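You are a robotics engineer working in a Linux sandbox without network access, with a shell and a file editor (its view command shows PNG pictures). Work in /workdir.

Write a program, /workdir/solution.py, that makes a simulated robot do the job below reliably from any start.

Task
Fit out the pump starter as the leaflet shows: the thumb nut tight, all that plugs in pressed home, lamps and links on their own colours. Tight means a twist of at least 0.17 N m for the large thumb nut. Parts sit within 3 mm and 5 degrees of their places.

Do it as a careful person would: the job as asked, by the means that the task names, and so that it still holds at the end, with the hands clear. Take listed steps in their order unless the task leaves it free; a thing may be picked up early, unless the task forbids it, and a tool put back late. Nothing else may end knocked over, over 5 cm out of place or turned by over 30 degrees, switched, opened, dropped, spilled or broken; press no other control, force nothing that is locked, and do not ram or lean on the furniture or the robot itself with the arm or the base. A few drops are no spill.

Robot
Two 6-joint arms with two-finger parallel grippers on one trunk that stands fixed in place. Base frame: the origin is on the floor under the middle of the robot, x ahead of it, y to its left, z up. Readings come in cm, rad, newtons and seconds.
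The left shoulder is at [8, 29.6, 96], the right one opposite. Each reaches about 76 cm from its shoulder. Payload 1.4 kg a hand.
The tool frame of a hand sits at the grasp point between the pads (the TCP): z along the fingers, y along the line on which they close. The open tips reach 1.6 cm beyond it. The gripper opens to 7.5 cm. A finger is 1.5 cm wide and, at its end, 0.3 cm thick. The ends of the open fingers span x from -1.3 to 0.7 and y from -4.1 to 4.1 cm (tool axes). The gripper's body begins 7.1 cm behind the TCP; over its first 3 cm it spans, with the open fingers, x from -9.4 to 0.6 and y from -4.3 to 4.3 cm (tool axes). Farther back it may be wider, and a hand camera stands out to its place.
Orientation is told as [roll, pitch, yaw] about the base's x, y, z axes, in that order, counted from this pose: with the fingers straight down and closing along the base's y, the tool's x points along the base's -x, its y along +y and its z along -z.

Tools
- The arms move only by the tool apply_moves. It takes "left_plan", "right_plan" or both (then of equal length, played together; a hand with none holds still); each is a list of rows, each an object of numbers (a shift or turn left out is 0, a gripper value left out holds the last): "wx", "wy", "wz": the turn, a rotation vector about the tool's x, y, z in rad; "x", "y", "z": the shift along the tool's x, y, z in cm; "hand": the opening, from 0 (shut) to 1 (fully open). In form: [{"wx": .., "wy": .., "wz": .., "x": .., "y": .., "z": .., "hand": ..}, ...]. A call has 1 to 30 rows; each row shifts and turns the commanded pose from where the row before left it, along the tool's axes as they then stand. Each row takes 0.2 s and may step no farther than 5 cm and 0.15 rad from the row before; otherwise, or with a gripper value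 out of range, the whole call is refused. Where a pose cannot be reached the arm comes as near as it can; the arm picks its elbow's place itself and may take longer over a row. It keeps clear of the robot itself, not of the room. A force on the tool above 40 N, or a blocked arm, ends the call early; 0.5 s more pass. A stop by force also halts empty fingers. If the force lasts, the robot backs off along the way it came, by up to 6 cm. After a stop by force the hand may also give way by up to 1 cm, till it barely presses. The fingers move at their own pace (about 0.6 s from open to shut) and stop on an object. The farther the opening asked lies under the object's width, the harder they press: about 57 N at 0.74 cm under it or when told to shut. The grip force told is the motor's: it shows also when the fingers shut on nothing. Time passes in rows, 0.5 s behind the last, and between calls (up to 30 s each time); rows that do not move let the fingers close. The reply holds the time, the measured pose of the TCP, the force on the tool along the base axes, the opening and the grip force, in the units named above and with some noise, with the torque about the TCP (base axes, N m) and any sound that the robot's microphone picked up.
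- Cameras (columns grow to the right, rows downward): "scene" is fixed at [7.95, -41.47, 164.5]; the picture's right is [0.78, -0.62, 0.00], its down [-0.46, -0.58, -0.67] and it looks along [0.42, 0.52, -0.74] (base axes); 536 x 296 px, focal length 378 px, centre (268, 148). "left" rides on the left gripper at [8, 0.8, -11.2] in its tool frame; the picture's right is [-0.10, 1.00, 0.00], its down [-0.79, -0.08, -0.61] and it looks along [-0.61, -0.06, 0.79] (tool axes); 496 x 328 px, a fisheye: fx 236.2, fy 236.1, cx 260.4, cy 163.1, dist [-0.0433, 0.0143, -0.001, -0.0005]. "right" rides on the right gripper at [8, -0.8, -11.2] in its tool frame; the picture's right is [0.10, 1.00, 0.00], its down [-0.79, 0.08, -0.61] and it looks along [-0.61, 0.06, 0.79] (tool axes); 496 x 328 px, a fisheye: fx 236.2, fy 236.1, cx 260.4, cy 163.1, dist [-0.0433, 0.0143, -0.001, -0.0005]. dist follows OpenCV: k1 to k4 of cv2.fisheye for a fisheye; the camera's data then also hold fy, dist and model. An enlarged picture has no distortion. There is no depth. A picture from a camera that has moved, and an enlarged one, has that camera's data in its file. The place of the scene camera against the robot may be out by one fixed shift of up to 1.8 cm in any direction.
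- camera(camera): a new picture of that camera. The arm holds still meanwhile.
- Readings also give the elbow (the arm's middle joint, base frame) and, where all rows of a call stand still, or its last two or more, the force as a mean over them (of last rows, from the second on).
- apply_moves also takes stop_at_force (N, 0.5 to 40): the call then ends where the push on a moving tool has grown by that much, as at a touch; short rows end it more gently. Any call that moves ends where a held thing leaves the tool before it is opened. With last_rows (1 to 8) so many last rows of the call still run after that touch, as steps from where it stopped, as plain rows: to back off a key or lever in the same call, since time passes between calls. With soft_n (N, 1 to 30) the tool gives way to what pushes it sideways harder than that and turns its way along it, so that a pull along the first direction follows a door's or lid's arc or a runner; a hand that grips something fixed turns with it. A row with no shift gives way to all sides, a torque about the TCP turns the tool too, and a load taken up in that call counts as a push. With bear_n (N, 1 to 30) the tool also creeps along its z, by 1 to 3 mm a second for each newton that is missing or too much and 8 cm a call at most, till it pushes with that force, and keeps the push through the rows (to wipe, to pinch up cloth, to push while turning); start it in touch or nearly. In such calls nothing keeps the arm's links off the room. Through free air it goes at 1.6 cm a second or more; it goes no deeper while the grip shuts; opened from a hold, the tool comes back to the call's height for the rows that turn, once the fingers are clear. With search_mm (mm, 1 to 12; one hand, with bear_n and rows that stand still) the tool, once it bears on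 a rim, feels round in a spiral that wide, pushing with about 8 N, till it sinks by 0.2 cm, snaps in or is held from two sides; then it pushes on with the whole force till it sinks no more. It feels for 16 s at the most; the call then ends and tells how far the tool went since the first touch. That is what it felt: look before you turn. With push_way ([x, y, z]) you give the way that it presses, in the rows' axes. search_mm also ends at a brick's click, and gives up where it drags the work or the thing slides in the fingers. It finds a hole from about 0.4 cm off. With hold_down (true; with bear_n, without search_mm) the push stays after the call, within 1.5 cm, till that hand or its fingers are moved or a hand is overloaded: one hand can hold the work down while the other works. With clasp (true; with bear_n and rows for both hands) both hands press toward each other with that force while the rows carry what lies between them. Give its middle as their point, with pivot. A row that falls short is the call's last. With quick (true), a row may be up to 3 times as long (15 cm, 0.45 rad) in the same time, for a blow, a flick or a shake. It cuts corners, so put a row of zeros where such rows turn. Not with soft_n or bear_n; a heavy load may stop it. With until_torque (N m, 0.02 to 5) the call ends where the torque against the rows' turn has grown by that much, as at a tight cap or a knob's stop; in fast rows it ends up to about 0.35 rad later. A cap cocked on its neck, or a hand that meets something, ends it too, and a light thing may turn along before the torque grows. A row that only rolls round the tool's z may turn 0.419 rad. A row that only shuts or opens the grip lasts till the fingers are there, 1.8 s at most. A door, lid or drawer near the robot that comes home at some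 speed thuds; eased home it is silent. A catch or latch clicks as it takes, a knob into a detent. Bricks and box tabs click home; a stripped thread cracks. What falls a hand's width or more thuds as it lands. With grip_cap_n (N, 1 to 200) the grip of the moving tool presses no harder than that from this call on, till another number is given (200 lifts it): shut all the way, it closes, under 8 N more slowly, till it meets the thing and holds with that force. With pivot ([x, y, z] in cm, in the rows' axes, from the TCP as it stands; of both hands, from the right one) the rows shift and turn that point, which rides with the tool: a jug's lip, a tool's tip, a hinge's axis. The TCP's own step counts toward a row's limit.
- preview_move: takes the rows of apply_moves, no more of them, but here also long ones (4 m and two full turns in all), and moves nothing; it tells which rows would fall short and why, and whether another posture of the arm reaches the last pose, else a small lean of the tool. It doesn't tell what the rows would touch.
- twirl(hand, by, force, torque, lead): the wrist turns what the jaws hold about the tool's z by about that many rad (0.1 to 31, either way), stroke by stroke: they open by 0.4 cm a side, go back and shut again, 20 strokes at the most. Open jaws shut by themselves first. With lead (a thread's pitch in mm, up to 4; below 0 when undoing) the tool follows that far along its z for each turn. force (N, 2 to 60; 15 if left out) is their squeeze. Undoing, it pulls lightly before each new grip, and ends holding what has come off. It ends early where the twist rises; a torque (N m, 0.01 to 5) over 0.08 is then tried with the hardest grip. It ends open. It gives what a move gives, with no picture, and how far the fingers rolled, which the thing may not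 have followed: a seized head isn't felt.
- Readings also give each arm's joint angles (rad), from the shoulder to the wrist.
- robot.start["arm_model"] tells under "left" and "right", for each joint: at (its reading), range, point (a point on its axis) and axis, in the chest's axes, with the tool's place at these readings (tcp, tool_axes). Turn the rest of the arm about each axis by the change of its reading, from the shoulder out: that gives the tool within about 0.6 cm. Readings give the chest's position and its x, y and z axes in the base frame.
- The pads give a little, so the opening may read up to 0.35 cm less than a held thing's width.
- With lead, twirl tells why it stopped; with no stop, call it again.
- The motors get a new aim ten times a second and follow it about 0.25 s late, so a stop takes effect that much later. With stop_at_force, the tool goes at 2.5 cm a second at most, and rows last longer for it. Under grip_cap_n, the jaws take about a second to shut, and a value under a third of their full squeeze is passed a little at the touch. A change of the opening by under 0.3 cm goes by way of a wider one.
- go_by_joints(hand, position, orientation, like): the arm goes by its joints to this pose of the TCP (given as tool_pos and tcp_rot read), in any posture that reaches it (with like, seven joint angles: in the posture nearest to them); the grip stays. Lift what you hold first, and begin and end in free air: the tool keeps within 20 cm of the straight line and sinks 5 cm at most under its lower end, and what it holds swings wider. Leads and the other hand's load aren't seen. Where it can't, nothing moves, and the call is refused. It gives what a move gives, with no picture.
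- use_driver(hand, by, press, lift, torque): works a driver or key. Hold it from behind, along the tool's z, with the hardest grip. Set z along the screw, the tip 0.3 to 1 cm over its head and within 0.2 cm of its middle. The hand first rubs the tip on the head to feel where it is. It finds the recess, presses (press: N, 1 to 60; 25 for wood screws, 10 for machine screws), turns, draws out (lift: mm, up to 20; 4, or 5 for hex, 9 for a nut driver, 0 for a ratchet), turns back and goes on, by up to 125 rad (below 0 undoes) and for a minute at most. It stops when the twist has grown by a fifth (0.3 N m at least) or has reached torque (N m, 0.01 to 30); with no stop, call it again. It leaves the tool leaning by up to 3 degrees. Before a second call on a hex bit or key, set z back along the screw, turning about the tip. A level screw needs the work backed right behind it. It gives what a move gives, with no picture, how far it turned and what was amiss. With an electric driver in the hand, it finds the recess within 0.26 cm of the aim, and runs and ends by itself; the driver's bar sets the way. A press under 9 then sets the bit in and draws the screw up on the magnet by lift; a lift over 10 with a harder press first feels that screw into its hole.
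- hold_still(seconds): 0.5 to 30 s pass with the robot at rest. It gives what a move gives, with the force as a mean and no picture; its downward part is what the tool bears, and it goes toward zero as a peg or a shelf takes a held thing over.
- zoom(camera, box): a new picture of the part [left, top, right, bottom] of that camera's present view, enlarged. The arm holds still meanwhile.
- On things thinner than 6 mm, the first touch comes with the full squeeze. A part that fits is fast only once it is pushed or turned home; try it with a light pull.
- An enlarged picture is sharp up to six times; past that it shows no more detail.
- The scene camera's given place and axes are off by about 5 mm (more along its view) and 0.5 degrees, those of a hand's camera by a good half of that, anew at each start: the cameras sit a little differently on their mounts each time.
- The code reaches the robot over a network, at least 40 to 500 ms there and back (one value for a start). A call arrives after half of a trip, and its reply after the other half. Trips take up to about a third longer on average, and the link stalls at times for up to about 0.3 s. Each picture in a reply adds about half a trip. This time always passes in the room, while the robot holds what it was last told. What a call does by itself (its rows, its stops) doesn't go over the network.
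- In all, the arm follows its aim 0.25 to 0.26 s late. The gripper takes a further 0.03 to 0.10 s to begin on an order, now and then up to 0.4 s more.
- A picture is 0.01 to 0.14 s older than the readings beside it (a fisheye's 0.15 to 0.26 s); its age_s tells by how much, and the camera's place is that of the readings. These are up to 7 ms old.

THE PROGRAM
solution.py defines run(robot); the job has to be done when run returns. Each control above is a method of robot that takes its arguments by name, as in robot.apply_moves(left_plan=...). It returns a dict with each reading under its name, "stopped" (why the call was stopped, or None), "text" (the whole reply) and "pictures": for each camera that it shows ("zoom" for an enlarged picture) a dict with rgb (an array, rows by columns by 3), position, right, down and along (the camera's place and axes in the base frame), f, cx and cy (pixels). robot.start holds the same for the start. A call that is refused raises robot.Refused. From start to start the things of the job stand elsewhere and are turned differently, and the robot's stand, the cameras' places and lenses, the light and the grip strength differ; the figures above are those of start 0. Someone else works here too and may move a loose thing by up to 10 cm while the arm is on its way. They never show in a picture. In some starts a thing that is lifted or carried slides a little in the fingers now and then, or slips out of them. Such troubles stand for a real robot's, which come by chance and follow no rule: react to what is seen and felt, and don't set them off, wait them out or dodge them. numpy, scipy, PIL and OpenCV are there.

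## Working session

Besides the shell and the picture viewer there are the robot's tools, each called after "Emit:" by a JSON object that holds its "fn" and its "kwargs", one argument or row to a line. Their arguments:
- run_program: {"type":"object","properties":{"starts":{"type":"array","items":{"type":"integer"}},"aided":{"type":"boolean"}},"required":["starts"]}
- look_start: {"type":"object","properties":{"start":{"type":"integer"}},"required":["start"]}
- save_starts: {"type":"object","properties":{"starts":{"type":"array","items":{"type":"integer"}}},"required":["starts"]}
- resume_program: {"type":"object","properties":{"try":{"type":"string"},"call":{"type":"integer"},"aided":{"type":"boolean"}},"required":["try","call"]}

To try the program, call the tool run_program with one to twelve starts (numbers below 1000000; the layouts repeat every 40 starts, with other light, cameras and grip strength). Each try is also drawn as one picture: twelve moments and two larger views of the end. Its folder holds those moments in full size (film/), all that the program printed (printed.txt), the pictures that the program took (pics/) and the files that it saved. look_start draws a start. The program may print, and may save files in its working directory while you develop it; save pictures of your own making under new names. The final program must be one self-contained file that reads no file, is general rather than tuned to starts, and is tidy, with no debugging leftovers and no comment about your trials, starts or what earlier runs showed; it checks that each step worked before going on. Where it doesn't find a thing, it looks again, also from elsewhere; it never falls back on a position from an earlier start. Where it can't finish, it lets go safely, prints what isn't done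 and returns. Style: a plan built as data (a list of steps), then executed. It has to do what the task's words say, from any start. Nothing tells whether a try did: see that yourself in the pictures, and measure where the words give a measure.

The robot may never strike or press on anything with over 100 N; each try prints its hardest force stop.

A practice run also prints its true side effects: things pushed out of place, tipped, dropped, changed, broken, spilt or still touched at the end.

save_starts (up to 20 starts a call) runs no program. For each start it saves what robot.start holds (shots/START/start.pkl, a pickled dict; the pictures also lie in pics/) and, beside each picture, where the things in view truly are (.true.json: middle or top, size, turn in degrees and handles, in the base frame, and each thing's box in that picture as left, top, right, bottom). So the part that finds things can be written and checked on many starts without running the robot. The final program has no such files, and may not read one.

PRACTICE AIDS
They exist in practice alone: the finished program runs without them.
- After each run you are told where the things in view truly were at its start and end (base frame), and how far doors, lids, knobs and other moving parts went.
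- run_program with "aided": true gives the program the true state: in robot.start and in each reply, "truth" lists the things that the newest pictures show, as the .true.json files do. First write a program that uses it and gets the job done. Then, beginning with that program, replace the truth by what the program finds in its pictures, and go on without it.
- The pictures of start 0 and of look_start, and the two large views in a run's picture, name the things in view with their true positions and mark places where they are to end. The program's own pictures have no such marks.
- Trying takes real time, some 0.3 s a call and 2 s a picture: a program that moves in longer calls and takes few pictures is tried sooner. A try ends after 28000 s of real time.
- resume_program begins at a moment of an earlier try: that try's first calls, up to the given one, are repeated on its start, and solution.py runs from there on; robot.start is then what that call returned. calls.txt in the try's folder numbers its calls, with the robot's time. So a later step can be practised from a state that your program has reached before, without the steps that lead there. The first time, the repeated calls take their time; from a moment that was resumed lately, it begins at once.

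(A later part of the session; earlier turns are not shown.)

```bash
cd /workdir && wc -l src/*.py && cat src/i_job.py
```

```text
   134 src/a_geom.py
    35 src/a_mat.py
   110 src/b_solid.py
   186 src/c_kit.py
   340 src/d_vision.py
   146 src/e_arm.py
   171 src/f_hand.py
   286 src/g_bench.py
   315 src/h_plan.py
   574 src/i_job.py
    36 src/j_run.py
  2333 total
# ---------------------------------------------------------------- handling the parts

LOOKOUT_HEIGHT, LOOKOUT_PITCH = 12.0, 22 * DEG
GIVE = 0.045
ATTEMPTS, LOOK_AFRESH = 10, (4, 8)
NUT_OPENING, LIGHT_GRIP, FIRST_STROKE, MOST_STROKES = 4.2, 20, 9, 45
FREE_TWIST, SAFE_TWIST = 0.1, 0.25
NEAR_MISSES = [(0, 0), (-0.17, 0), (0.17, 0), (0, 0), (-0.1, 0.13), (0.1, -0.13), (-0.32, 0), (0.32, 0),
               (-0.1, -0.13), (0.1, 0.13)]


def top_of(thing):
    return points_of(thing.body, thing.pose)[:, 2].max()


def grip_doubt(part, shift, angle):
    """The covariance of a held part that may have slid by so much between the pads."""
    return doubt_about(inv(part.local), shift * np.array([1, 0.2, 1]), angle * np.array([0.1, 1, 0.1]))


class Fitter(Bench):
    """Takes the parts from where they lie to where they belong."""

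    def __init__(self, robot):
        super().__init__(robot)
        self.unfound = frozenset()
        self.mishaps = (Trouble, robot.Refused, ValueError, cv2.error)

    def travel(self, hand, target):
        """Takes the hand to a pose by a free way, with the other one parked."""
        for other in self.hands.values():
            if other is not hand and not other.parked:
                self.park(other)
        self.go(hand, target)

    def go(self, hand, target):
        held = self.riders(hand)
        loads = [carry(part.local, skin(self.assembly(part), 0.8)) for part in held]
        probes = np.concatenate([PROBES] + [np.c_[load, np.tile([1, 0, 0], (len(load), 1))] for load in loads])
        if hand.follow(find_path(hand, self.terrain(), target, probes, any(map(self.riders, held)))):
            raise Trouble("the hand was stopped on its way")

    def park(self, hand):
        self.go(hand, pose(tool_rotation(0, 12 * DEG), hand.arm.base + [21, 0, 5]))
        hand.parked = True

    def survey(self, part=None, least=0):
        """Visits lookouts, at least so many, until this part and whatever has newly gone missing are found."""
        for count, (side, x, y, yaw) in enumerate(LOOKOUTS):
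            if count >= least and set(self.missing()) <= self.unfound and (part is None or part.pose is not None):
                return
            hand = self.hands[side]
            self.travel(hand, pose(tool_rotation(yaw * DEG, LOOKOUT_PITCH), (x, y, hand.arm.base[2] + LOOKOUT_HEIGHT)))
            if hand.mount is hand.told_mount:
                hand.find_mount()
            self.take_stock(hand)
        self.unfound = frozenset(self.missing())
        if self.board.pose is None:
            raise Trouble("the board is nowhere to be seen")
        if part is not None and part.pose is None:
            self.lose(part)
            raise Trouble("it is nowhere to be seen")

    def bare_places(self, part, rests, count):
        """For each way of resting, the best few poses on the table before the board that have room for the part."""
        middle = carry(self.board.pose, (-12, 0, 0))
        grid = np.stack(np.meshgrid(np.arange(-9, 5, 1.0), np.arange(-24, 25, 1.0), [0]), -1).reshape(-1, 3) + middle
        bare = (self.terrain(part).layers[..., 0] < self.level + 0.1) & (self.table_area() > 0)
        room, places = cv2.distanceTransform(bare.astype(np.uint8), cv2.DIST_L2, 3) * CELL, []
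        for rest in rests:
            rooms, spots = room[cells_of(grid[:, None] + carry(rest, skin(part.body, 1.5)))].min(1), []
            for index in np.argsort(0.15 * norm(grid - middle, axis=1) - np.minimum(rooms, 5)):
                if len(spots) < count and rooms[index] > 1 and all(norm(grid[index] - spot) > 5 for spot in spots):
                    spots.append(grid[index])
            places += [upright(*spot) @ rest for spot in spots]
        return places

    def stopovers(self, part):
        """Stops at which the part may be left for a moment: squarely on bare table, or across two empty sockets."""
        def risk(place):
            return 0 if any(same_posture(part, place, rest) for rest in resting_poses(part, STEADY)) else 3

        if part.is_base:
            return []
        square = [rest for rest in lying_poses(part, SHAKY, 8) if np.abs(rest[2, :3]).max() > 0.97]
        places = self.bare_places(part, square, 1 if is_long(part) else 3)
        empty = [other.seat[:3, 3] for other in self.things.values()
                 if is_long(part) and isinstance(other, Part) and other.is_plug and not other.home]
        places += [self.board.pose @ upright(*(a + b) / 2, math.atan2(a[0] - b[0], b[1] - a[1]))
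                   for a, b in itertools.permutations(empty, 2) if b[1] > a[1] and norm(a - b) < 5.5]
        return [Stop(place, 0.0, risk(place)) for place in places]

    def route(self, part, goals=None):
        """The planner of the part's way to one of the goals, or else to its seat."""
        goals = goals or [Stop(self.board.pose @ part.seat, part.travel, 0.0, True)]
        return Route(part, self.hands, self.terrain(part), goals, self.stopovers(part))

    def measure(self, hand, picture, part, shift, angle):
        """Fits a part that lies about where it did; returns the fit's quality and the pose, level as before if that fits."""
        room, others = pose(part.pose[:3, :3].T), self.surroundings(hand, part)
        doubt, wider = doubt_about(room, shift, angle), [(doubt_about(room, 0.55, 12 * DEG), 0.7, 0.15)]
        fit, upset = fit_warily(picture, part.body, inv(hand.camera) @ part.pose, doubt, wider, others)
        LOG("measure", part.name, round(fit.quality, 2), fit.count, upset, difference(part.pose, hand.camera @ fit.pose))  # DEV
        SHOW([picture], part.body, fit, others, part.name)  # DEV
        seen = hand.camera @ fit.pose
        return fit.quality, seen if upset else levelled(seen, raised(part.pose, seen[2, 3] - part.pose[2, 3])), upset

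    def locate(self, hand, picture, part):
        """Measures a part that rests on another thing; tells whether it is there, or gives None if it may be hidden."""
        if not self.prominence(hand, picture, part):
            return None
        quality, seen, upset = self.measure(hand, picture, part, [0.3, 0.3, 0.1], np.array([1, 1, 5]) * DEG)
        if quality > GOOD_FIT:
            part.local = inv(part.holder.pose) @ (seen if upset else levelled(seen, part.pose))
        return bool(quality > GOOD_FIT)

    def pinpoint(self, hand, part):
        """Measures the part from close above, together with what it lies on."""
        picture = hand.look_round(part, 4.0)
        found = self.track(hand, picture, part.holder or part)
        located = self.locate(hand, picture, part) if part.holder else None
        if not (found if located is None else located):
            raise Trouble("it is not where it was")

    def holds(self, part):
        return abs(part.holder.width - part.held_width) < 0.5

    def feel_grip(self, part):
        if not self.holds(part):
            raise Trouble("it has slipped from its hold")

    def inspect_grip(self, part, picture=None):
        """Measures how the part sits between the fingers, closely if need be; tells by how much it has slid.

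        The fingers shade the part and mirror in it, so its tints do not count here.
        """
        self.feel_grip(part)
        hand, before, body = part.holder, part.local, self.assembly(part)
        guess, others = inv(hand.mount) @ before, self.surroundings(hand, part)
        doubt, fit, slid = part.doubt + grip_doubt(part, 0.02, 0.3 * DEG), None, False
        if picture:
            picture.least_tint = 0
            fit = fit_surely(picture, body, guess, doubt, others, FINE)
        if not fit or fit.quality < 0.72:
            picture = hand.look_round(part, 0.8)
            picture.least_tint = 0
            down = np.r_[before[:3, :3].T @ (hand.pose[2, :3] * [1, 0, 1]), 0, 0, 0]
            sagged = 0.6 ** 2 * np.outer(down, down) + grip_doubt(part, 0.06, 2 * DEG)
            wider = [(sagged, 0.88, 0.1), (sagged + grip_doubt(part, 0.35, 14 * DEG), 0.62, 0.17)]
            fit, slid = fit_warily(picture, body, guess, doubt, wider, others, FINE)
        LOG("grip", part.name, round(fit.quality, 2), fit.count, slid, difference(before, hand.mount @ fit.pose))  # DEV
        SHOW([picture], body, fit, others, "grip")  # DEV
        if fit.quality > 0.45:
            part.local = hand.mount @ fit.pose
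            part.doubt = fit.doubt + slid * grip_doubt(part, 0.1, 2 * DEG)
        change = difference(before, part.local)
        return norm(change[:3]) + 2 * norm(change[3:])

    def sight(self, part, closely=False):
        """Measures the held part against what lies under it; tells by how much it has slid in the fingers."""
        self.feel_grip(part)
        hand, base = part.holder, self.nearest_base(part.pose)
        picture = hand.look_round(part, 5.5)
        if not self.track(hand, picture, base):
            self.track(hand, hand.look_round(base, 0), base, 1.5)
        return self.inspect_grip(part, None if closely else picture)

    def approach(self, part, goals):
        """Brings a hand over the part, planning anew until the plan agrees with what the hand sees there."""
        route = move = planned = None
        for count in range(6):
            self.survey(part)
            if count < 2 or not near(part.pose, planned, 1.0, 8 * DEG):
                route, planned = self.route(part, goals), part.pose
                move = route.taking()
                LOG("taking", part.name, move.cost, move.hand.side, len(route.stops), route.margin, six_of(part.pose @ move.stance))  # DEV
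            hand, tool = move.hand, part.pose @ move.stance
            view = within_reach(hand, raised(tool, top_of(part) + 5.5 - tool[2, 3]))
            if count and near(hand.pose, view, 3.5, 25 * DEG):
                return route, move
            self.travel(hand, view)
            hand.open_to(FULL_OPENING)
            picture = hand.look_round(part, 11.0)
            self.review(hand, picture)
            if part.holder and part.pose is not None and self.locate(hand, picture, part) is False:
                self.lose(part)
                self.search_astray(hand, picture, part)
            elif part.astray and part.pose is not None:
                self.recheck(hand, part)
        raise Trouble("it does not stay in one place")

    def take(self, part, move):
        hand = move.hand

        def stance(height):
            return backed(part.pose @ move.stance, height)

        if part.origin is None:
            part.origin = part.pose
        hand.open_to(min(move.opening + 0.25, FULL_OPENING))
        hover = max(top_of(part) + 2.2 - stance(0)[2, 3], 1.2)
        hand.settle(stance(hover), 0.3, 0.7, 2 * DEG)
        self.pinpoint(hand, part)
        hand.settle(stance(hover), 0.25, 0.7, 2 * DEG)
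        hand.move(stance(0.9), 0.7)
        hand.settle(stance(0.5), 0.25, 0.5, 2 * DEG)
        self.pinpoint(hand, part)
        hand.settle(stance(0), 0.1, 0.1, 1 * DEG)
        LOG("settled", difference(stance(0), hand.pose))  # DEV
        if not near(hand.pose, stance(0), 0.45, 5 * DEG):
            raise Trouble("the fingers do not get round it")
        start = hand.pose
        hand.open_to(0)
        LOG("closed", hand.width, move.width, hand.reply[hand.side + "_grip_force"], difference(start, hand.pose))  # DEV
        if abs(hand.width - move.width + 0.1) > 0.5:
            raise Trouble("the fingers did not close on it")
        part.last_rest, part.held_width, part.snapped = part.pose, hand.width, False
        part.holder, part.local = hand, inv(start) @ part.last_rest @ move.swivel
        loose = 3 if is_long(part) else 1
        part.doubt = doubt_about(inv(part.local), 0.08 * loose, 0.7 * DEG * loose)
        if part.astray:
            part.doubt += grip_doubt(part, 0.25, 5 * DEG)
        hand.swing(0.15, 0.01)
        for _ in range(2):
            if hand.pose[2, 3] < start[2, 3] + 1.5:
                hand.move(raised(start, 3.0), 0.4)
        LOG("lifted", difference(start, hand.pose))  # DEV
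        if hand.pose[2, 3] < start[2, 3] + 0.5 and self.holds(part):
            hand.move(start)
            self.release(part, part.last_rest)
            raise Trouble("it does not come away")
        self.inspect_grip(part)

    def bring(self, part, choose):
        """Carries the held part to just above the stop chosen for it; returns that stop and the part's pose there.

        It chooses anew if the part has slid on the way, or the arm proves more strained there than was thought.
        """
        hand = part.holder
        for _ in range(3):
            stop, place = choose()
            tool = raised(place, stop.lift + 2) @ inv(part.local)
            bearable = strain(hand, tool[None])[0] + 1
            self.travel(hand, tool)
            if self.sight(part) < 0.3 and strain(hand, tool[None])[0] < bearable:
                break
        return stop, place

    def lower(self, part, place, height):
        """Lines the part up over its place and lowers it to this height; returns the aim's lead in free air."""
        hand = part.holder

        def entry(above):
            return upright(*(-above * hand.shoulder_way())) @ raised(place, height) @ inv(part.local)

        hand.settle(entry(0.6), 0.15, 0.25, 1.5 * DEG)
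        self.sight(part, True)
        hand.settle(entry(0.3), 0.07, 0.15, 0.8 * DEG)
        LOG("lined up", difference(entry(0.3), hand.pose))  # DEV
        if not near(hand.pose, entry(0.3), 0.6, 5 * DEG):
            raise Trouble("the arm cannot line it up")
        lead = difference(hand.read, hand.aim)
        hand.swing(place[2, 3] + height - 0.12 - part.pose[2, 3], 0.007)
        LOG("lowered", difference(place, part.pose))  # DEV
        return lead

    def press(self, part, place, lead, force):
        """Presses the part down along the line to its place; returns how far aside and how high it still is."""
        self.feel_grip(part)
        hand = part.holder
        base = offset_by(hand.reading_for(raised(place, part.pose[2, 3] - place[2, 3]) @ inv(part.local)), lead)
        hand.bear(base, (hand.read @ part.local)[:3, 3], -force * UP)
        LOG("press", force, difference(place, part.pose), hand.force, hand.reply[hand.side + "_torque"])  # DEV
        error = difference(place, part.pose)
        return norm(error[:2]), error[2]

    def release(self, part, frame):
        """Lets go of the part, which then lies at this pose, and lifts the hand clear of it."""
        hand = part.holder
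        hand.open_to(hand.width + 1.2)
        self.lodge(part, frame)
        start = hand.pose
        hand.swing(0.15, 0.01)
        hand.move(backed(start, 1.3), 0.6)
        hand.move(backed(start, max(top_of(part) + 3.5 - start[2, 3], 2.0)), 0.6)

    def lay(self, part, place):
        """Sets the held part down at this pose, and looks how it has come to lie."""
        hand, lead = part.holder, self.lower(part, place, 0.05)
        self.press(part, place, lead, 2)
        hand.ease(lead)
        self.release(part, levelled(part.pose, place))
        if not self.recheck(hand, part):
            raise Trouble("it does not lie where it was left")

    def push(self, part, place, lead, forces, deep_enough):
        """Presses the part ever harder while it finds its way in, till it snaps home or sticks; then eases off."""
        hand = part.holder
        snaps = hand.snaps
        for force in forces:
            aside, height = self.press(part, place, lead, force)
            blocked = height > part.travel - 0.35 and (aside > 0.45 or force > 7 and height > part.travel - 0.15)
            if blocked or aside > 0.9 or height + GIVE * force < deep_enough - 0.35 or hand.snaps > snaps:
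                break
        hand.ease(lead)
        part.snapped = hand.snaps > snaps

    def regrip(self, part, frame):
        """Lets the part stand free at this pose for a moment, so that it straightens, and holds it again."""
        hand = part.holder
        hand.open_to(hand.width + 0.8)
        hand.rest()
        hand.open_to(0)
        part.local = inv(hand.pose) @ frame
        part.doubt = doubt_about(inv(part.local), 0.15, 1.5 * DEG)

    def insert(self, part, place, forces, deep_enough):
        """Sets the held part into its seat; returns the aim's lead.

        After a miss it tries beside the place, mostly along the line of sight, where the camera judges worst.
        """
        hand = part.holder
        sight = unit((hand.camera - place)[:3, 3] * [1, 1, 0])
        for along, across in NEAR_MISSES:
            aim = pose(place=along * sight + across * np.cross(UP, sight)) @ place
            lead = self.lower(part, aim, part.travel - 0.05)
            self.push(part, aim, lead, forces, deep_enough)
            self.sight(part)
            error = difference(place, part.pose)
            LOG("at", error, part.snapped)  # DEV
            inside = error[2] < deep_enough and norm(error[:2]) < 0.9
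            if inside and part.is_plug and not part.snapped:
                self.regrip(part, raised(place, 0.2))
                self.push(part, place, lead, forces, deep_enough)
                LOG("regripped", part.snapped)  # DEV
            if part.snapped if part.is_plug else inside:
                return lead
            part.doubt = part.doubt + grip_doubt(part, 0.1, 2 * DEG)
            hand.swing(0.2, 0.01)
            hand.move(raised(hand.pose, max(part.travel + 0.6 - error[2], 0.2)), 0.4)
        raise Trouble("it does not go into its place")

    def deliver(self, part, goals=None):
        """Takes the part, by way of stopovers if need be, to just above a goal or its seat; returns its pose there."""
        for _ in range(6):
            if is_carried(part):
                route = self.route(part, goals)
            else:
                route, move = self.approach(part, goals)
                self.take(part, move)
                CHECK(self, "held")  # DEV
            stop, place = self.bring(part, route.placing)
            if stop.is_goal:
                return place
            self.lay(part, place)
            CHECK(self, "laid")  # DEV
        raise Trouble("no grasp leads to its place")

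    def relocate(self, part, places, cost_of):
        """Sets the part down at the one of these poses for which the move and the given cost are least."""
        if not places:
            raise Trouble("the table has no room for it")
        place = self.deliver(part, [Stop(place, 0.0, cost_of(place), True) for place in places])
        self.lay(part, place)
        if not near(part.pose, place, 1.2, math.pi if part.is_round else 12 * DEG):
            raise Trouble("it does not stand where it should")

    def make_way(self, part):
        """Sets aside a loose part that makes this one much harder to take."""
        def cost(*without):
            route = Route(part, self.hands, self.terrain(part, *without), [])
            return route.cost_from(part.pose, route.grasps.costs)

        hindered = 0 if is_carried(part) or part.holder is self.board else cost()
        for other in self.known(part):
            if hindered > 5 and other.holder is None and not other.is_base and cost(other) < hindered - 2:
                LOG("make way", part.name, other.name, hindered, cost(other))  # DEV
                places = self.bare_places(other, lying_poses(other, STEADY, 4) if other.astray else yaws(1), 6)
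                return self.relocate(other, places, lambda place: 0.1 * max(25 - norm((place - part.pose)[:2, 3]), 0))

    def is_over_seat(self, part, height):
        """Tells whether the part lies on the board in line with its seat, and no higher above it than this."""
        if part.holder is not self.board:
            return False
        error = inv(part.seat) @ part.local
        turned = abs(math.remainder(math.atan2(error[1, 0], error[0, 0]), 2 * math.pi / part.folds))
        return norm(error[:2, 3]) < 0.3 and error[2, 3] < height and max(turned, norm(error[:2, 2])) < 7 * DEG

    def confirm(self, hand, part, height):
        """Measures the part in its seat, from a second place if in doubt; raises Trouble if it is not seated."""
        expected = part.local
        for last in (False, True):
            part.local = expected
            picture = hand.look_round(part, 4.0)
            self.track(hand, picture, self.board)
            quality, seen, _ = self.measure(hand, picture, part, [0.1, 0.1, 0.3], 2 * DEG)
            part.local = inv(self.board.pose) @ seen
            LOG("confirm", part.name, quality, six_of(inv(part.seat) @ part.local))  # DEV
            if quality > 0.4 and self.is_over_seat(part, height):
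                return
            if not last:
                hand.rise(3.0)
        if quality <= 0.4:
            self.lose(part)
        raise Trouble("it does not sit in its place")

    def set_in(self, part, forces, deep_enough):
        if not self.is_over_seat(part, 0.25) or part.is_plug and not part.snapped:
            self.insert(part, self.deliver(part), forces, deep_enough)
            hand = part.holder
            self.release(part, self.board.pose @ part.seat)
            self.confirm(hand, part, 0.25)
        part.local, part.home = part.seat, True

    def stand(self, part):
        """Sets a capacitor down in its cup."""
        self.set_in(part, (1.5, 3, 5, 7.5, 10), 0.5)

    def cover(self, part):
        """Lays the strap over the studs."""
        self.set_in(part, (1.5, 3, 5, 7.5), 0.8)

    def plug(self, part):
        """Presses a part into its socket till it snaps home."""
        self.set_in(part, (2, 4, 8, 12, 16, 20, 25, 30), 0.4)

    def fetch(self, rest):
        """Brings the rest before the board, unless a hand can take the strap from there straight to the studs."""
        strap = self.things["strap"]
        route = self.route(strap)
        onward = route.onward()
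        onward[onward > onward.min() + 2] = np.inf

        def cost_of(place):
            route.terrain = self.terrain(strap, rest, extra=[Thing(rest.name, rest.body, None, place)])
            return min(route.cost_from(place @ strap.local, onward), 20)

        if strap.holder is rest and (is_carried(rest) or cost_of(rest.pose) > 10):
            self.relocate(rest, self.bare_places(rest, yaws(18), 3), cost_of)
        elif is_carried(rest):
            self.put_back(rest)

    def put_back(self, rest):
        """Returns the rest to where it stood, or close by if that is much easier to reach."""
        terrain, outline = self.terrain(rest), skin(rest.body, 0.8)

        def cost_of(place):
            crowded = (terrain.layers[cells_of(carry(place, outline))].max(0) > self.level + 0.3).sum()
            return 0.4 * norm((place - rest.origin)[:2, 3]) + crowded ** 2

        if is_carried(rest) or rest.origin is not None and not near(rest.pose, rest.origin, 3.5, 15 * DEG):
            shifts = [(0, 0), *ring_of(0, 0, 1.2, 8), *ring_of(0, 0, 2.5, 8)]
            self.relocate(rest, [upright(*shift) @ rest.origin for shift in shifts], cost_of)

    def start_thread(self, nut):
        """Sets the nut on its stud and gives it its first turn."""
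        place = self.deliver(nut, [Stop(self.board.pose @ nut.seat, nut.travel, 0.0, True, FIRST_STROKE)])
        lead = self.insert(nut, place, (1.5, 3, 5), nut.travel - 0.17)
        hand, place = nut.holder, raised(place, difference(place, nut.pose)[2])
        hand.wring([place @ inv(spin) @ inv(nut.local) for spin in yaws(ROUND)[:FIRST_STROKE]], lead, 4)
        hand.ease(lead)
        self.release(nut, place)

    def gauge(self, hand, nut):
        """Measures how high the nut stands on its stud."""
        self.confirm(hand, nut, nut.travel + 0.2)
        height = nut.local[2, 3] - nut.seat[2, 3]
        nut.local = raised(nut.seat, height)
        return height

    def screw(self, nut):
        """Runs the nut down its thread stroke by stroke, till the twist shows that it is tight."""
        if not self.is_over_seat(nut, nut.travel + 0.2):
            self.start_thread(nut)
            CHECK(self, "threaded")  # DEV
        seat, terrain = self.board.pose @ nut.seat, self.terrain(nut)
        _, hand, grasp, places = min((best_stroke(hand, terrain, seat, grasps_of(nut)) for hand in self.hands.values()),
                                     key=lambda stroke: stroke.cost)
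        LOG("strokes", hand.side, len(places), six_of(grasp))  # DEV

        def tools(rise=0.0):
            return raised(places, nut.local[2, 3] - nut.seat[2, 3] + rise) @ grasp

        hand.open_to(NUT_OPENING)
        self.travel(hand, tools(2.0)[0])
        heights, twists = [], []
        for count in range(MOST_STROKES):
            if count % 3 == 0:
                hand.settle(tools()[0], 0.25, 0.3, 2 * DEG)
                heights.append(self.gauge(hand, nut))
            hand.settle(tools()[0], 0.15, 0.2, 2 * DEG)
            if not near(hand.pose, tools()[0], 0.6, 6 * DEG):
                raise Trouble("the fingers do not get round it")
            lead = difference(hand.read, hand.aim)
            hand.open_to(0, 200 if count > 5 else LIGHT_GRIP)
            if abs(hand.width - nut.pinches[0].width) > 0.4:
                raise Trouble("the fingers did not close on it")
            not_caught = len(heights) > 3 and heights[-1] > max(heights[0] - 0.08, 0.4)
            twists += [hand.wring(third, lead, 4 if not_caught else 0) for third in np.split(tools()[1:], 3)]
            LOG("stroke", count, hand.width, hand.reply[hand.side + "_grip_force"], twists[-3:])  # DEV
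            hand.open_to(NUT_OPENING)
            if min(twists[-2:]) - min(np.median(twists), FREE_TWIST) > SAFE_TWIST:
                hand.ease(lead)
                hand.rise(3.0)
                if self.gauge(hand, nut) > 0.2:
                    raise Trouble("it sticks on its thread")
                nut.home = True
                return
            hand.follow([tools(0.7)[-1], tools(0.8)[len(places) // 2], tools(0.6)[0]])
        raise Trouble("it does not get tight")

    def shed(self, part):
        """Lets go of the held part just above bare table, however it sits in the fingers."""
        hand, points, tools = part.holder, points_of(part.body, part.local), []
        for rotation in (hand.pose[:3, :3], tool_rotation(0, 15 * DEG)):
            depth = -(points @ rotation[2]).min() if self.holds(part) else norm(points, axis=1).max()
            tools += [pose(rotation, place[:3, 3] + (max(depth, FINGER_END) + 0.4) * UP)
                      for place in self.bare_places(part, [pose(rotation @ part.local[:3, :3])], 3)]
        if not tools:
            raise Trouble("the table has no room for it")
        tool = tools[np.argmin(strain(hand, np.array(tools)))]
        self.travel(hand, raised(tool, 2.0))
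        hand.settle(tool, 0.5, 0.3, 5 * DEG)
        hand.open_to(FULL_OPENING)
        self.lose(part)
        hand.rise(8.0)

    def put_down(self, part):
        """Lays the held part somewhere safe, or sheds it if that fails."""
        with contextlib.suppress(Trouble):
            self.feel_grip(part)
            self.lay(part, self.bring(part, self.route(part).parking)[1])
        if is_carried(part):
            self.shed(part)

    def recover(self, keep):
        """After a mishap: frees and lifts the hand at work, which may keep this part, and looks for what has got away."""
        for hand in self.hands.values():
            if hand.parked or hand.pose[2, 3] > hand.arm.base[2] + 6 and not self.riders(hand):
                continue
            hand.rest()
            self.shunned.append(hand.pose)
            for part in self.riders(hand) if hand.width < 0.25 else ():
                self.lose(part)
            if not self.riders(hand):
                hand.open_to(hand.width + 1.5)
            hand.rise(4.0)
            for part in self.riders(hand):
                if part is not keep or not self.holds(part):
                    self.put_down(part)
            if set(self.missing()) - self.unfound and not self.riders(hand):
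                hand.open_to(FULL_OPENING)
                self.review(hand, hand.look_at(np.r_[hand.pose[:2, 3], self.level], 14.0))

    def carry_out(self, step):
        """Does one step of the plan, with a few fresh starts if need be; every other one begins with a new grasp."""
        part, self.shunned = self.things[step.part], []
        for attempt in range(ATTEMPTS):
            try:
                if attempt:
                    self.recover(keep=part if attempt % 2 else None)
                if attempt in LOOK_AFRESH and part.holder is None:
                    part.local = None
                self.survey(part, least=2 if attempt in LOOK_AFRESH else 0)
                self.make_way(part)
                return step.action(self, part)
            except self.mishaps as trouble:
                print(f"{part.name}: {trouble}")
                LOG("" if isinstance(trouble, Trouble) else traceback.format_exc())  # DEV
                LOG("TROUBLE", part.name, trouble)  # DEV
                CHECK(self, "trouble")  # DEV
        self.recover(keep=None)
        raise Trouble(f"the {part.name} could not be fitted")
```

```bash
cd /workdir && cat src/h_plan.py src/j_run.py
```

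```text
# ---------------------------------------------------------------- room to move, and ways to hold a part

def skin(body, spacing):
    """Points all over the body's solids, about `spacing` apart."""
    found = []
    for solid in body.solids:
        for corners in solid.points[ConvexHull(solid.points).simplices]:
            count = math.ceil(norm(corners - np.roll(corners, 1, 0), axis=1).max() / spacing * 2)
            low, high = np.triu_indices(count + 1)
            found.append(np.c_[low, high - low, count - high] / count @ corners)
    points = np.concatenate(found)
    return points[np.unique((points / spacing).round(), axis=0, return_index=True)[1]]


def gripper_probes():
    """Points on the gripper: x, y, z, 1, the share of the opening by which they move, and a margin."""
    fingers, bulk = (np.r_[points_of(body, np.eye(4)), skin(body, spacing)]
                     for body, spacing in ((fingers_at(0), 0.8), (PALM, 1.9)))
    edges = np.linspace(FINGER_TIP, FINGER_KINK, 6)[1:-1].reshape(-1, 3)
    fingers, bulk = np.r_[fingers, edges, edges * [1, -1, 1]], np.r_[bulk, skin(CAMERA_STALK, 1.9)]
    probes = np.r_[np.c_[fingers, np.ones(len(fingers)), np.sign(fingers[:, 1]) / 2, np.clip(-0.1 * fingers[:, 2], 0, 1)],
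                   np.c_[bulk, np.tile([1, 0, 0.8], (len(bulk), 1))]]
    probes[:, 5] += 0.12 * np.maximum(-1.7 - probes[:, 0], 0)
    return probes


PROBES = gripper_probes()
LINE_OF_SIGHT = np.linspace([8, 0, -11.2, 1, 0, 0], [2.2, 0, 0.2, 1, 0, 0], 14)


def probe_places(tools, widths, probes=PROBES):
    frames = np.concatenate([tools[:, :3], tools[:, :3, 1:2] * np.reshape(widths, (-1, 1, 1))], 2)
    return (np.float32(frames).reshape(-1, 5) @ np.float32(probes[:, :5]).T).reshape(len(tools), 3, -1).transpose(0, 2, 1)


class Terrain:
    """The height of whatever stands on the table, grown sideways by several radii, and tool poses to shun."""
    RADII = (0.0, 0.2, 0.4, 0.8, 1.2, 2.0)

    def __init__(self, ground, things, shunned=()):
        self.shunned = shunned
        heights = np.array(ground, np.float32)
        for thing in things:
            for solid in thing.body.solids:
                points = carry(thing.pose, solid.points)
                slim = np.ptp(points[:, :2], axis=0).max() < 0.45 and np.ptp(points[:, 2]) > 2
                flat = (points[:, None, :2] + ring_of(0, 0, solid.bevel + 0.3 * slim, 8)).reshape(-1, 2)
                outline = cv2.convexHull(((flat - GRID_ORIGIN)[:, ::-1] * 16 / CELL).astype(np.int32))
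                patch = cv2.fillConvexPoly(np.zeros(GRID_SHAPE, np.uint8), outline, 1, shift=4)
                heights[patch > 0] = np.maximum(heights[patch > 0], points[:, 2].max() + solid.bevel)
        self.layers = np.dstack([cv2.dilate(heights, disc(radius)) for radius in self.RADII])

    def clearance(self, tools, widths, probes=PROBES):
        """For each tool pose, how far the probes stay from everything; below zero where they cut in."""
        gaps = []
        for first in range(0, len(tools), 500):
            points = probe_places(tools[first:first + 500], np.broadcast_to(widths, len(tools))[first:first + 500], probes)
            above = points[..., 2:] - self.layers[cells_of(points)]
            aside = np.hypot(np.maximum(above[..., 1:], 0), np.float32(self.RADII[1:]) - CELL / 2)
            aside[above[..., 1:] >= above[..., :-1]] = np.inf
            gaps.append((np.minimum(above[..., 0], aside.min(-1)) - probes[:, 5]).min(1))
        return np.concatenate(gaps)


Grasps = namedtuple("Grasps", "tools widths costs")


@functools.cache
def grasps_of(part):
    """All tool poses in the part's frame at which only the pads touch it."""
    found = []
    for pinch in part.pinches:
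        for axis in [pinch.axis] if part.is_round else [pinch.axis, -pinch.axis]:
            down = unit(axis * axis[2] - UP)
            for angle in np.arange(-180, 180, 5) * DEG:
                rotation = np.c_[np.cross(axis, down), axis, down] @ turn([0, angle, 0])
                found += [(pose(rotation, pinch.centre - rotation[:, 2] * (FINGER_END - depth)), pinch.width,
                           pinch.cost + 0.6 * (max(pinch.depths) - depth)) for depth in pinch.depths]
    tools, widths, costs = map(np.array, zip(*found))
    free = np.ones((3, len(tools)), bool)
    for row, sink in zip(free, (0, 0.12, 0.3)):
        for chunk in np.array_split(np.arange(len(tools)), len(tools) // 50):
            points = probe_places(raised(tools[chunk], -sink), widths[chunk] + 0.1 + sink)
            row[chunk] = (np.min([solid.gap(points) for solid in part.body.solids], 0) > 0.3 * PROBES[:, 5] - 0.03).all(1)
    usable = free[0] & free[1]
    return Grasps(tools[usable], widths[usable], (costs + 0.5 * ~free[2])[usable])


def present_grasp(part):
    return Grasps(inv(part.local)[None], np.array([part.holder.width]), np.zeros(1))


def same_posture(part, one, other):
    """Tells whether the part has the same side up at both poses."""
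    return abs(one[2, 2] - other[2, 2]) < 0.3 if part.is_round else one[2, :3] @ other[2, :3] > 0.9


@functools.cache
def resting_poses(part, tilt):
    """The ways in which the part lies on a level plane and bears this tilt, its middle above the origin."""
    points = np.concatenate([(solid.points[:, None] + solid.bevel * np.r_[np.eye(3), -np.eye(3)]).reshape(-1, 3)
                             for solid in part.body.solids])
    sizes = [ConvexHull(solid.points).volume for solid in part.body.solids]
    middle = np.average([solid.centre for solid in part.body.solids], 0, sizes)
    planes, found = ConvexHull(points).equations, []
    for plane in sorted(planes, key=lambda plane: -(plane[:3] @ middle + plane[3])):
        normal, height = plane[:3], -(plane[:3] @ middle + plane[3])
        rotation = Rotation.align_vectors([-UP], [normal])[0].as_matrix()
        if any(same_posture(part, rotation, other) for other in found):
            continue
        lying = (points - middle) @ rotation.T
        tipped = turn(ring_of(0, 0, tilt, 12) @ np.eye(2, 3))[:, 2] @ lying.T
        if (-tipped.min(1) > height - 0.01).all():
            found.append(pose(rotation, height * UP - rotation @ middle))
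    return found


def lying_poses(part, tilt, headings):
    """The resting poses, turned to so many headings where that makes a difference."""
    return [spin @ rest for rest in resting_poses(part, tilt)
            for spin in yaws(1 if part.is_round and abs(rest[2, 2]) > 0.99 else headings)]


def strain(hand, tools, margin=0.0):
    """How awkward each true tool pose is for the arm; inf beyond its reach, less a margin from 0 to 1."""
    reach, spare = hand.arm.slack(hand.errors.reads(tools, 2))
    cost = 6 * np.exp(-np.maximum(reach, 0) / 1.3) + 2 * np.exp(-8 * np.maximum(spare, 0))
    return np.where((reach > Arm.LEAST_REACH + 0.3 * margin) & (spare > 0.02 + 0.05 * margin), cost, np.inf)


def within_reach(hand, tool):
    """The tool pose, drawn back toward the shoulder as far as an easy reach demands."""
    for pull in np.arange(0, 8, 0.5):
        drawn = upright(*(pull * unit(hand.arm.base[:2] - tool[:2, 3]))) @ tool
        if strain(hand, drawn[None], 1)[0] < 1.2:
            return drawn
    return tool


def stance_costs(hand, terrain, tools, openings, lift, margin):
    """The cost of working at each tool pose, with each of its openings, coming down from `lift` above it."""
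    tilts = np.arccos(np.clip(-tools[:, 2, 2], -1, 1))
    costs = np.where(tilts < 75 * DEG, (tilts / (60 * DEG)) ** 2, np.inf)
    for height in (0, lift):
        alive = np.isfinite(costs)
        if alive.any():
            costs[alive] += strain(hand, raised(tools[alive], height), margin) / 2
    gaps, least = np.where(np.isfinite(costs), np.inf, -1), 0.15 * margin - 0.1
    for widths in openings:
        alive = gaps > least
        if alive.any():
            gaps[alive] = np.minimum(gaps[alive], terrain.clearance(tools[alive], widths[alive]))
    costs += np.where(gaps > least, 4 * np.maximum(0.8 - gaps, 0) ** 2, np.inf)
    alive = np.isfinite(costs)
    if alive.any():
        costs[alive] += np.clip(0.3 - 0.5 * terrain.clearance(tools[alive], 0, LINE_OF_SIGHT), 0, 1)
    for shunned in terrain.shunned:
        turned = np.sum((tools[:, :3, :3] - shunned[:3, :3]) ** 2, (1, 2)) / 2
        costs += 3 * np.exp(-turned / (20 * DEG) ** 2) * (norm(tools[:, :3, 3] - shunned[:3, 3], axis=1) < 4)
    return costs


Stop = namedtuple("Stop", "place lift onward is_goal sweep", defaults=[0.0, 0.0, False, 1])


def swept(costs, length):
    """With a row of costs for each spin: the cost of turning from there clockwise through so many of them."""
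    passed = np.array([np.roll(costs, k, 0) for k in range(length)])
    return (passed.mean(0) + passed.max(0)) / 2


def best_stances(hand, terrain, stop, turns, grasps, margin, wanted=True):
    """For each wanted grasp of a part at this stop: the cost of the best stance, and which spin gives it."""
    angles, wider, costs = np.transpose(turns)
    level_enough = wider[:, None] * np.abs(grasps.tools[:, 2, 1]) < 0.08
    spin, grasp = np.nonzero(level_enough & wanted)
    costs = np.where(level_enough & wanted, costs[:, None], np.inf)
    if len(spin):
        tools = stop.place @ np.array([upright(0, 0, 0, angle) for angle in angles])[spin] @ grasps.tools[grasp]
        shares = np.linspace(1, 0, 4 if wider.any() else 2)
        openings = [grasps.widths[grasp] + share * (1.0 + wider[spin]) for share in shares]
        costs[spin, grasp] += stance_costs(hand, terrain, tools, openings, stop.lift + 2, margin)
    costs = swept(costs, stop.sweep) + stop.onward
    return costs.min(0), costs.argmin(0)


Stroke = namedtuple("Stroke", "cost hand grasp places")


def best_stroke(hand, terrain, seat, grasps):
    """The easiest way to turn a round part clockwise in its seat, by a quarter turn if there is room for that."""
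    places = seat @ np.array(yaws(36))
    tools = (places[:, None] @ grasps.tools).reshape(-1, 4, 4)
    costs = stance_costs(hand, terrain, tools, [np.tile(grasps.widths + 1.8, 36)], 2.0, 1.0)
    costs = costs.reshape(36, -1) + grasps.costs
    strokes = []
    for length in (10, 7, 4):
        total = swept(costs, length) + 0.5 * (10 - length)
        first, best = np.unravel_index(total.argmin(), total.shape)
        strokes.append(Stroke(total.min(), hand, grasps.tools[best], places[first - np.arange(length)]))
    return min(strokes, key=lambda stroke: stroke.cost)


Move = namedtuple("Move", "cost hand stance swivel width opening")


class Route:
    """Finds the grasps that take a part to one of its goals, if need be by way of places where it is taken anew."""
    EASY, REGRASP, MOST_CHANGES = 4.0, 1.5, 3

    def __init__(self, part, hands, terrain, goals, stopovers=()):
        self.part, self.hands, self.terrain, self.stopovers = part, list(hands.values()), terrain, stopovers
        self.grasps, self.stops = grasps_of(part), goals
        self.margin, self.changes = 1.0, 0

    def stances(self, stop, turns, wanted):
        """Costs and spins, with a row for each hand and a column for each grasp."""
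        wanted = np.broadcast_to(wanted, (len(self.hands), len(self.grasps.costs)))
        found = [best_stances(hand, self.terrain, stop, turns, self.grasps, self.margin, row)
                 for hand, row in zip(self.hands, wanted)]
        return [np.array(field) for field in zip(*found)]

    def onward(self, wanted=True):
        return self.grasps.costs + np.min([self.stances(stop, self.part.set_down, wanted)[0] for stop in self.stops], 0)

    def cost_from(self, frame, onward):
        """The least cost of taking the part from this pose, given each hand's and grasp's onward cost."""
        return (self.stances(Stop(frame, 1.0), self.part.take_up, np.isfinite(onward))[0] + onward).min()

    def deepen(self):
        """Allows for one more change of grasp; tells whether it did."""
        if self.changes == self.MOST_CHANGES or not self.stopovers:
            return False
        onward = self.onward()
        stops = [stop._replace(onward=stop.onward + self.REGRASP + self.cost_from(stop.place, onward))
                 for stop in self.stopovers]
        self.stops = [stop for stop in self.stops if stop.is_goal] + [stop for stop in stops if stop.onward < np.inf]
        self.changes += 1
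        return True

    def first_move(self):
        """The best way to take the part from where it lies toward the stops known so far."""
        first, turns = self.stances(Stop(self.part.pose, 1.0), self.part.take_up, True)
        total = first + self.onward(np.isfinite(first))
        side, best = np.unravel_index(total.argmin(), total.shape)
        spin, width = self.part.take_up[turns[side, best]], self.grasps.widths[best]
        swivel, opening = upright(0, 0, 0, spin.angle), width + 1.0 + spin.wider
        return Move(total.min(), self.hands[side], swivel @ self.grasps.tools[best], swivel, width, opening)

    def taking(self):
        """How to take the part, with room to spare if that can be had."""
        for self.margin in (1.0, 0.2):
            move, self.changes = self.first_move(), 0
            while not move.cost < (np.inf if self.changes else self.EASY) and self.deepen():
                move = self.first_move()
            if move.cost < np.inf:
                return move
        raise Trouble("no grasp leads to its place")

    def best_stop(self, stops):
        """The best of these stops for the part as it sits in the fingers, and its pose there; None if none will do."""
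        part = self.part
        found = [best_stances(part.holder, self.terrain, stop, part.set_down, present_grasp(part), 0) for stop in stops]
        stop, ((cost,), (spin,)) = min(zip(stops, found), key=lambda entry: entry[1][0][0])
        LOG("placing", stop.is_goal, cost, len(stops))  # DEV
        return (stop, stop.place @ upright(0, 0, 0, part.set_down[spin].angle)) if cost < np.inf else None

    def placing(self):
        """Where to put the held part: on toward its goal if possible, else anywhere safe."""
        found = self.best_stop(self.stops)
        while not found and self.deepen():
            found = self.best_stop(self.stops)
        return found or self.parking()

    def parking(self):
        """A safe place for the held part; that is best where it came from, unless it has pins to find their holes."""
        found = self.best_stop([Stop(self.part.last_rest, 0.0, 10 if self.part.is_plug else -5), *self.stopovers])
        if not found:
            raise Trouble("there is no place for it as it sits in the fingers")
        return found


def find_path(hand, terrain, target, probes, keep_level):
    """Tool poses to pass through on the way to the target, clear of everything and within reach."""
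    def detour(frame, lift, pull):
        return upright(*(pull * unit(hand.arm.base[:2] - frame[:2, 3])), lift) @ frame

    start, best = hand.pose, (np.inf, None)
    halfway = (start[:3, 3] + target[:3, 3]) / 2 - hand.arm.base
    heading = math.atan2(halfway[1], halfway[0])
    home = upright(*hand.arm.base[:2], 0, heading) @ pose(tool_rotation(0, 25 * DEG), (40, 0, hand.arm.base[2]))
    routes = [[target]]
    for lift, pull in itertools.product((2, 5, 9, 13), (0, 2, 5, 10)):
        highest = max(start[2, 3], target[2, 3])
        for rises in ((lift, lift), (lift - 2 + highest - start[2, 3], lift - 2 + highest - target[2, 3])):
            out, back = detour(start, rises[0], pull), detour(target, rises[1], pull)
            routes += [[out, back, target]] + [[out, home, back, target]] * (pull in (0, 5) and not keep_level)
    wanted = np.minimum(terrain.clearance(np.array([start, target]), hand.width, probes) - 0.2, 2.0)
    for route in routes:
        tools = np.array([step for pair in zip([start, *route], route) for step in between(*pair, 1.5, 0.12)])
        way = np.cumsum(norm(np.diff(np.r_[start[None], tools][:, :3, 3], axis=0), axis=1))
        cost = 0.02 * way[-1] + 0.005 * len(tools) + 0.1 * len(route)
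        if cost < best[0]:
            cost += strain(hand, tools).mean() / 2
        if cost < best[0]:
            room = np.minimum(2.0, np.minimum(wanted[0] + 0.25 * way, wanted[1] + 0.25 * (way[-1] - way)))
            cost += 3 * np.maximum(room - terrain.clearance(tools, hand.width, probes), 0).max()
        if cost < best[0]:
            best = cost, route
    if best[1] is None:
        raise Trouble("the arm has no way there")
    LOG("path", hand.side, len(best[1]), round(best[0], 2))  # DEV
    return best[1]


# ---------------------------------------------------------------- the plan

Step = namedtuple("Step", "action part")
PLAN = [
    Step(Fitter.stand, "run capacitor"),
    Step(Fitter.stand, "start capacitor"),
    Step(Fitter.fetch, "strap rest"),
    Step(Fitter.cover, "strap"),
    Step(Fitter.put_back, "strap rest"),
    Step(Fitter.screw, "thumb nut"),
    Step(Fitter.plug, "first fuse carrier"),
    Step(Fitter.plug, "second fuse carrier"),
    Step(Fitter.plug, "first relay"),
    Step(Fitter.plug, "second relay"),
    Step(Fitter.plug, "green lamp"),
    Step(Fitter.plug, "yellow lamp"),
    Step(Fitter.plug, "red lamp"),
    Step(Fitter.plug, "blue link"),
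    Step(Fitter.plug, "yellow link"),
    Step(Fitter.plug, "red link"),
]


def run(robot):
    fitter, to_do = Fitter(robot), list(PLAN)
    try:
        fitter.survey(least=4)
        while to_do:
            fitter.carry_out(to_do[0])
            to_do.pop(0)
            CHECK(fitter, "done")  # DEV
    except fitter.mishaps as trouble:
        print(f"Giving up ({trouble}). Not done: " + ", ".join(step.part for step in to_do))
    for hand in fitter.hands.values():
        with contextlib.suppress(*fitter.mishaps):
            fitter.park(hand)
```

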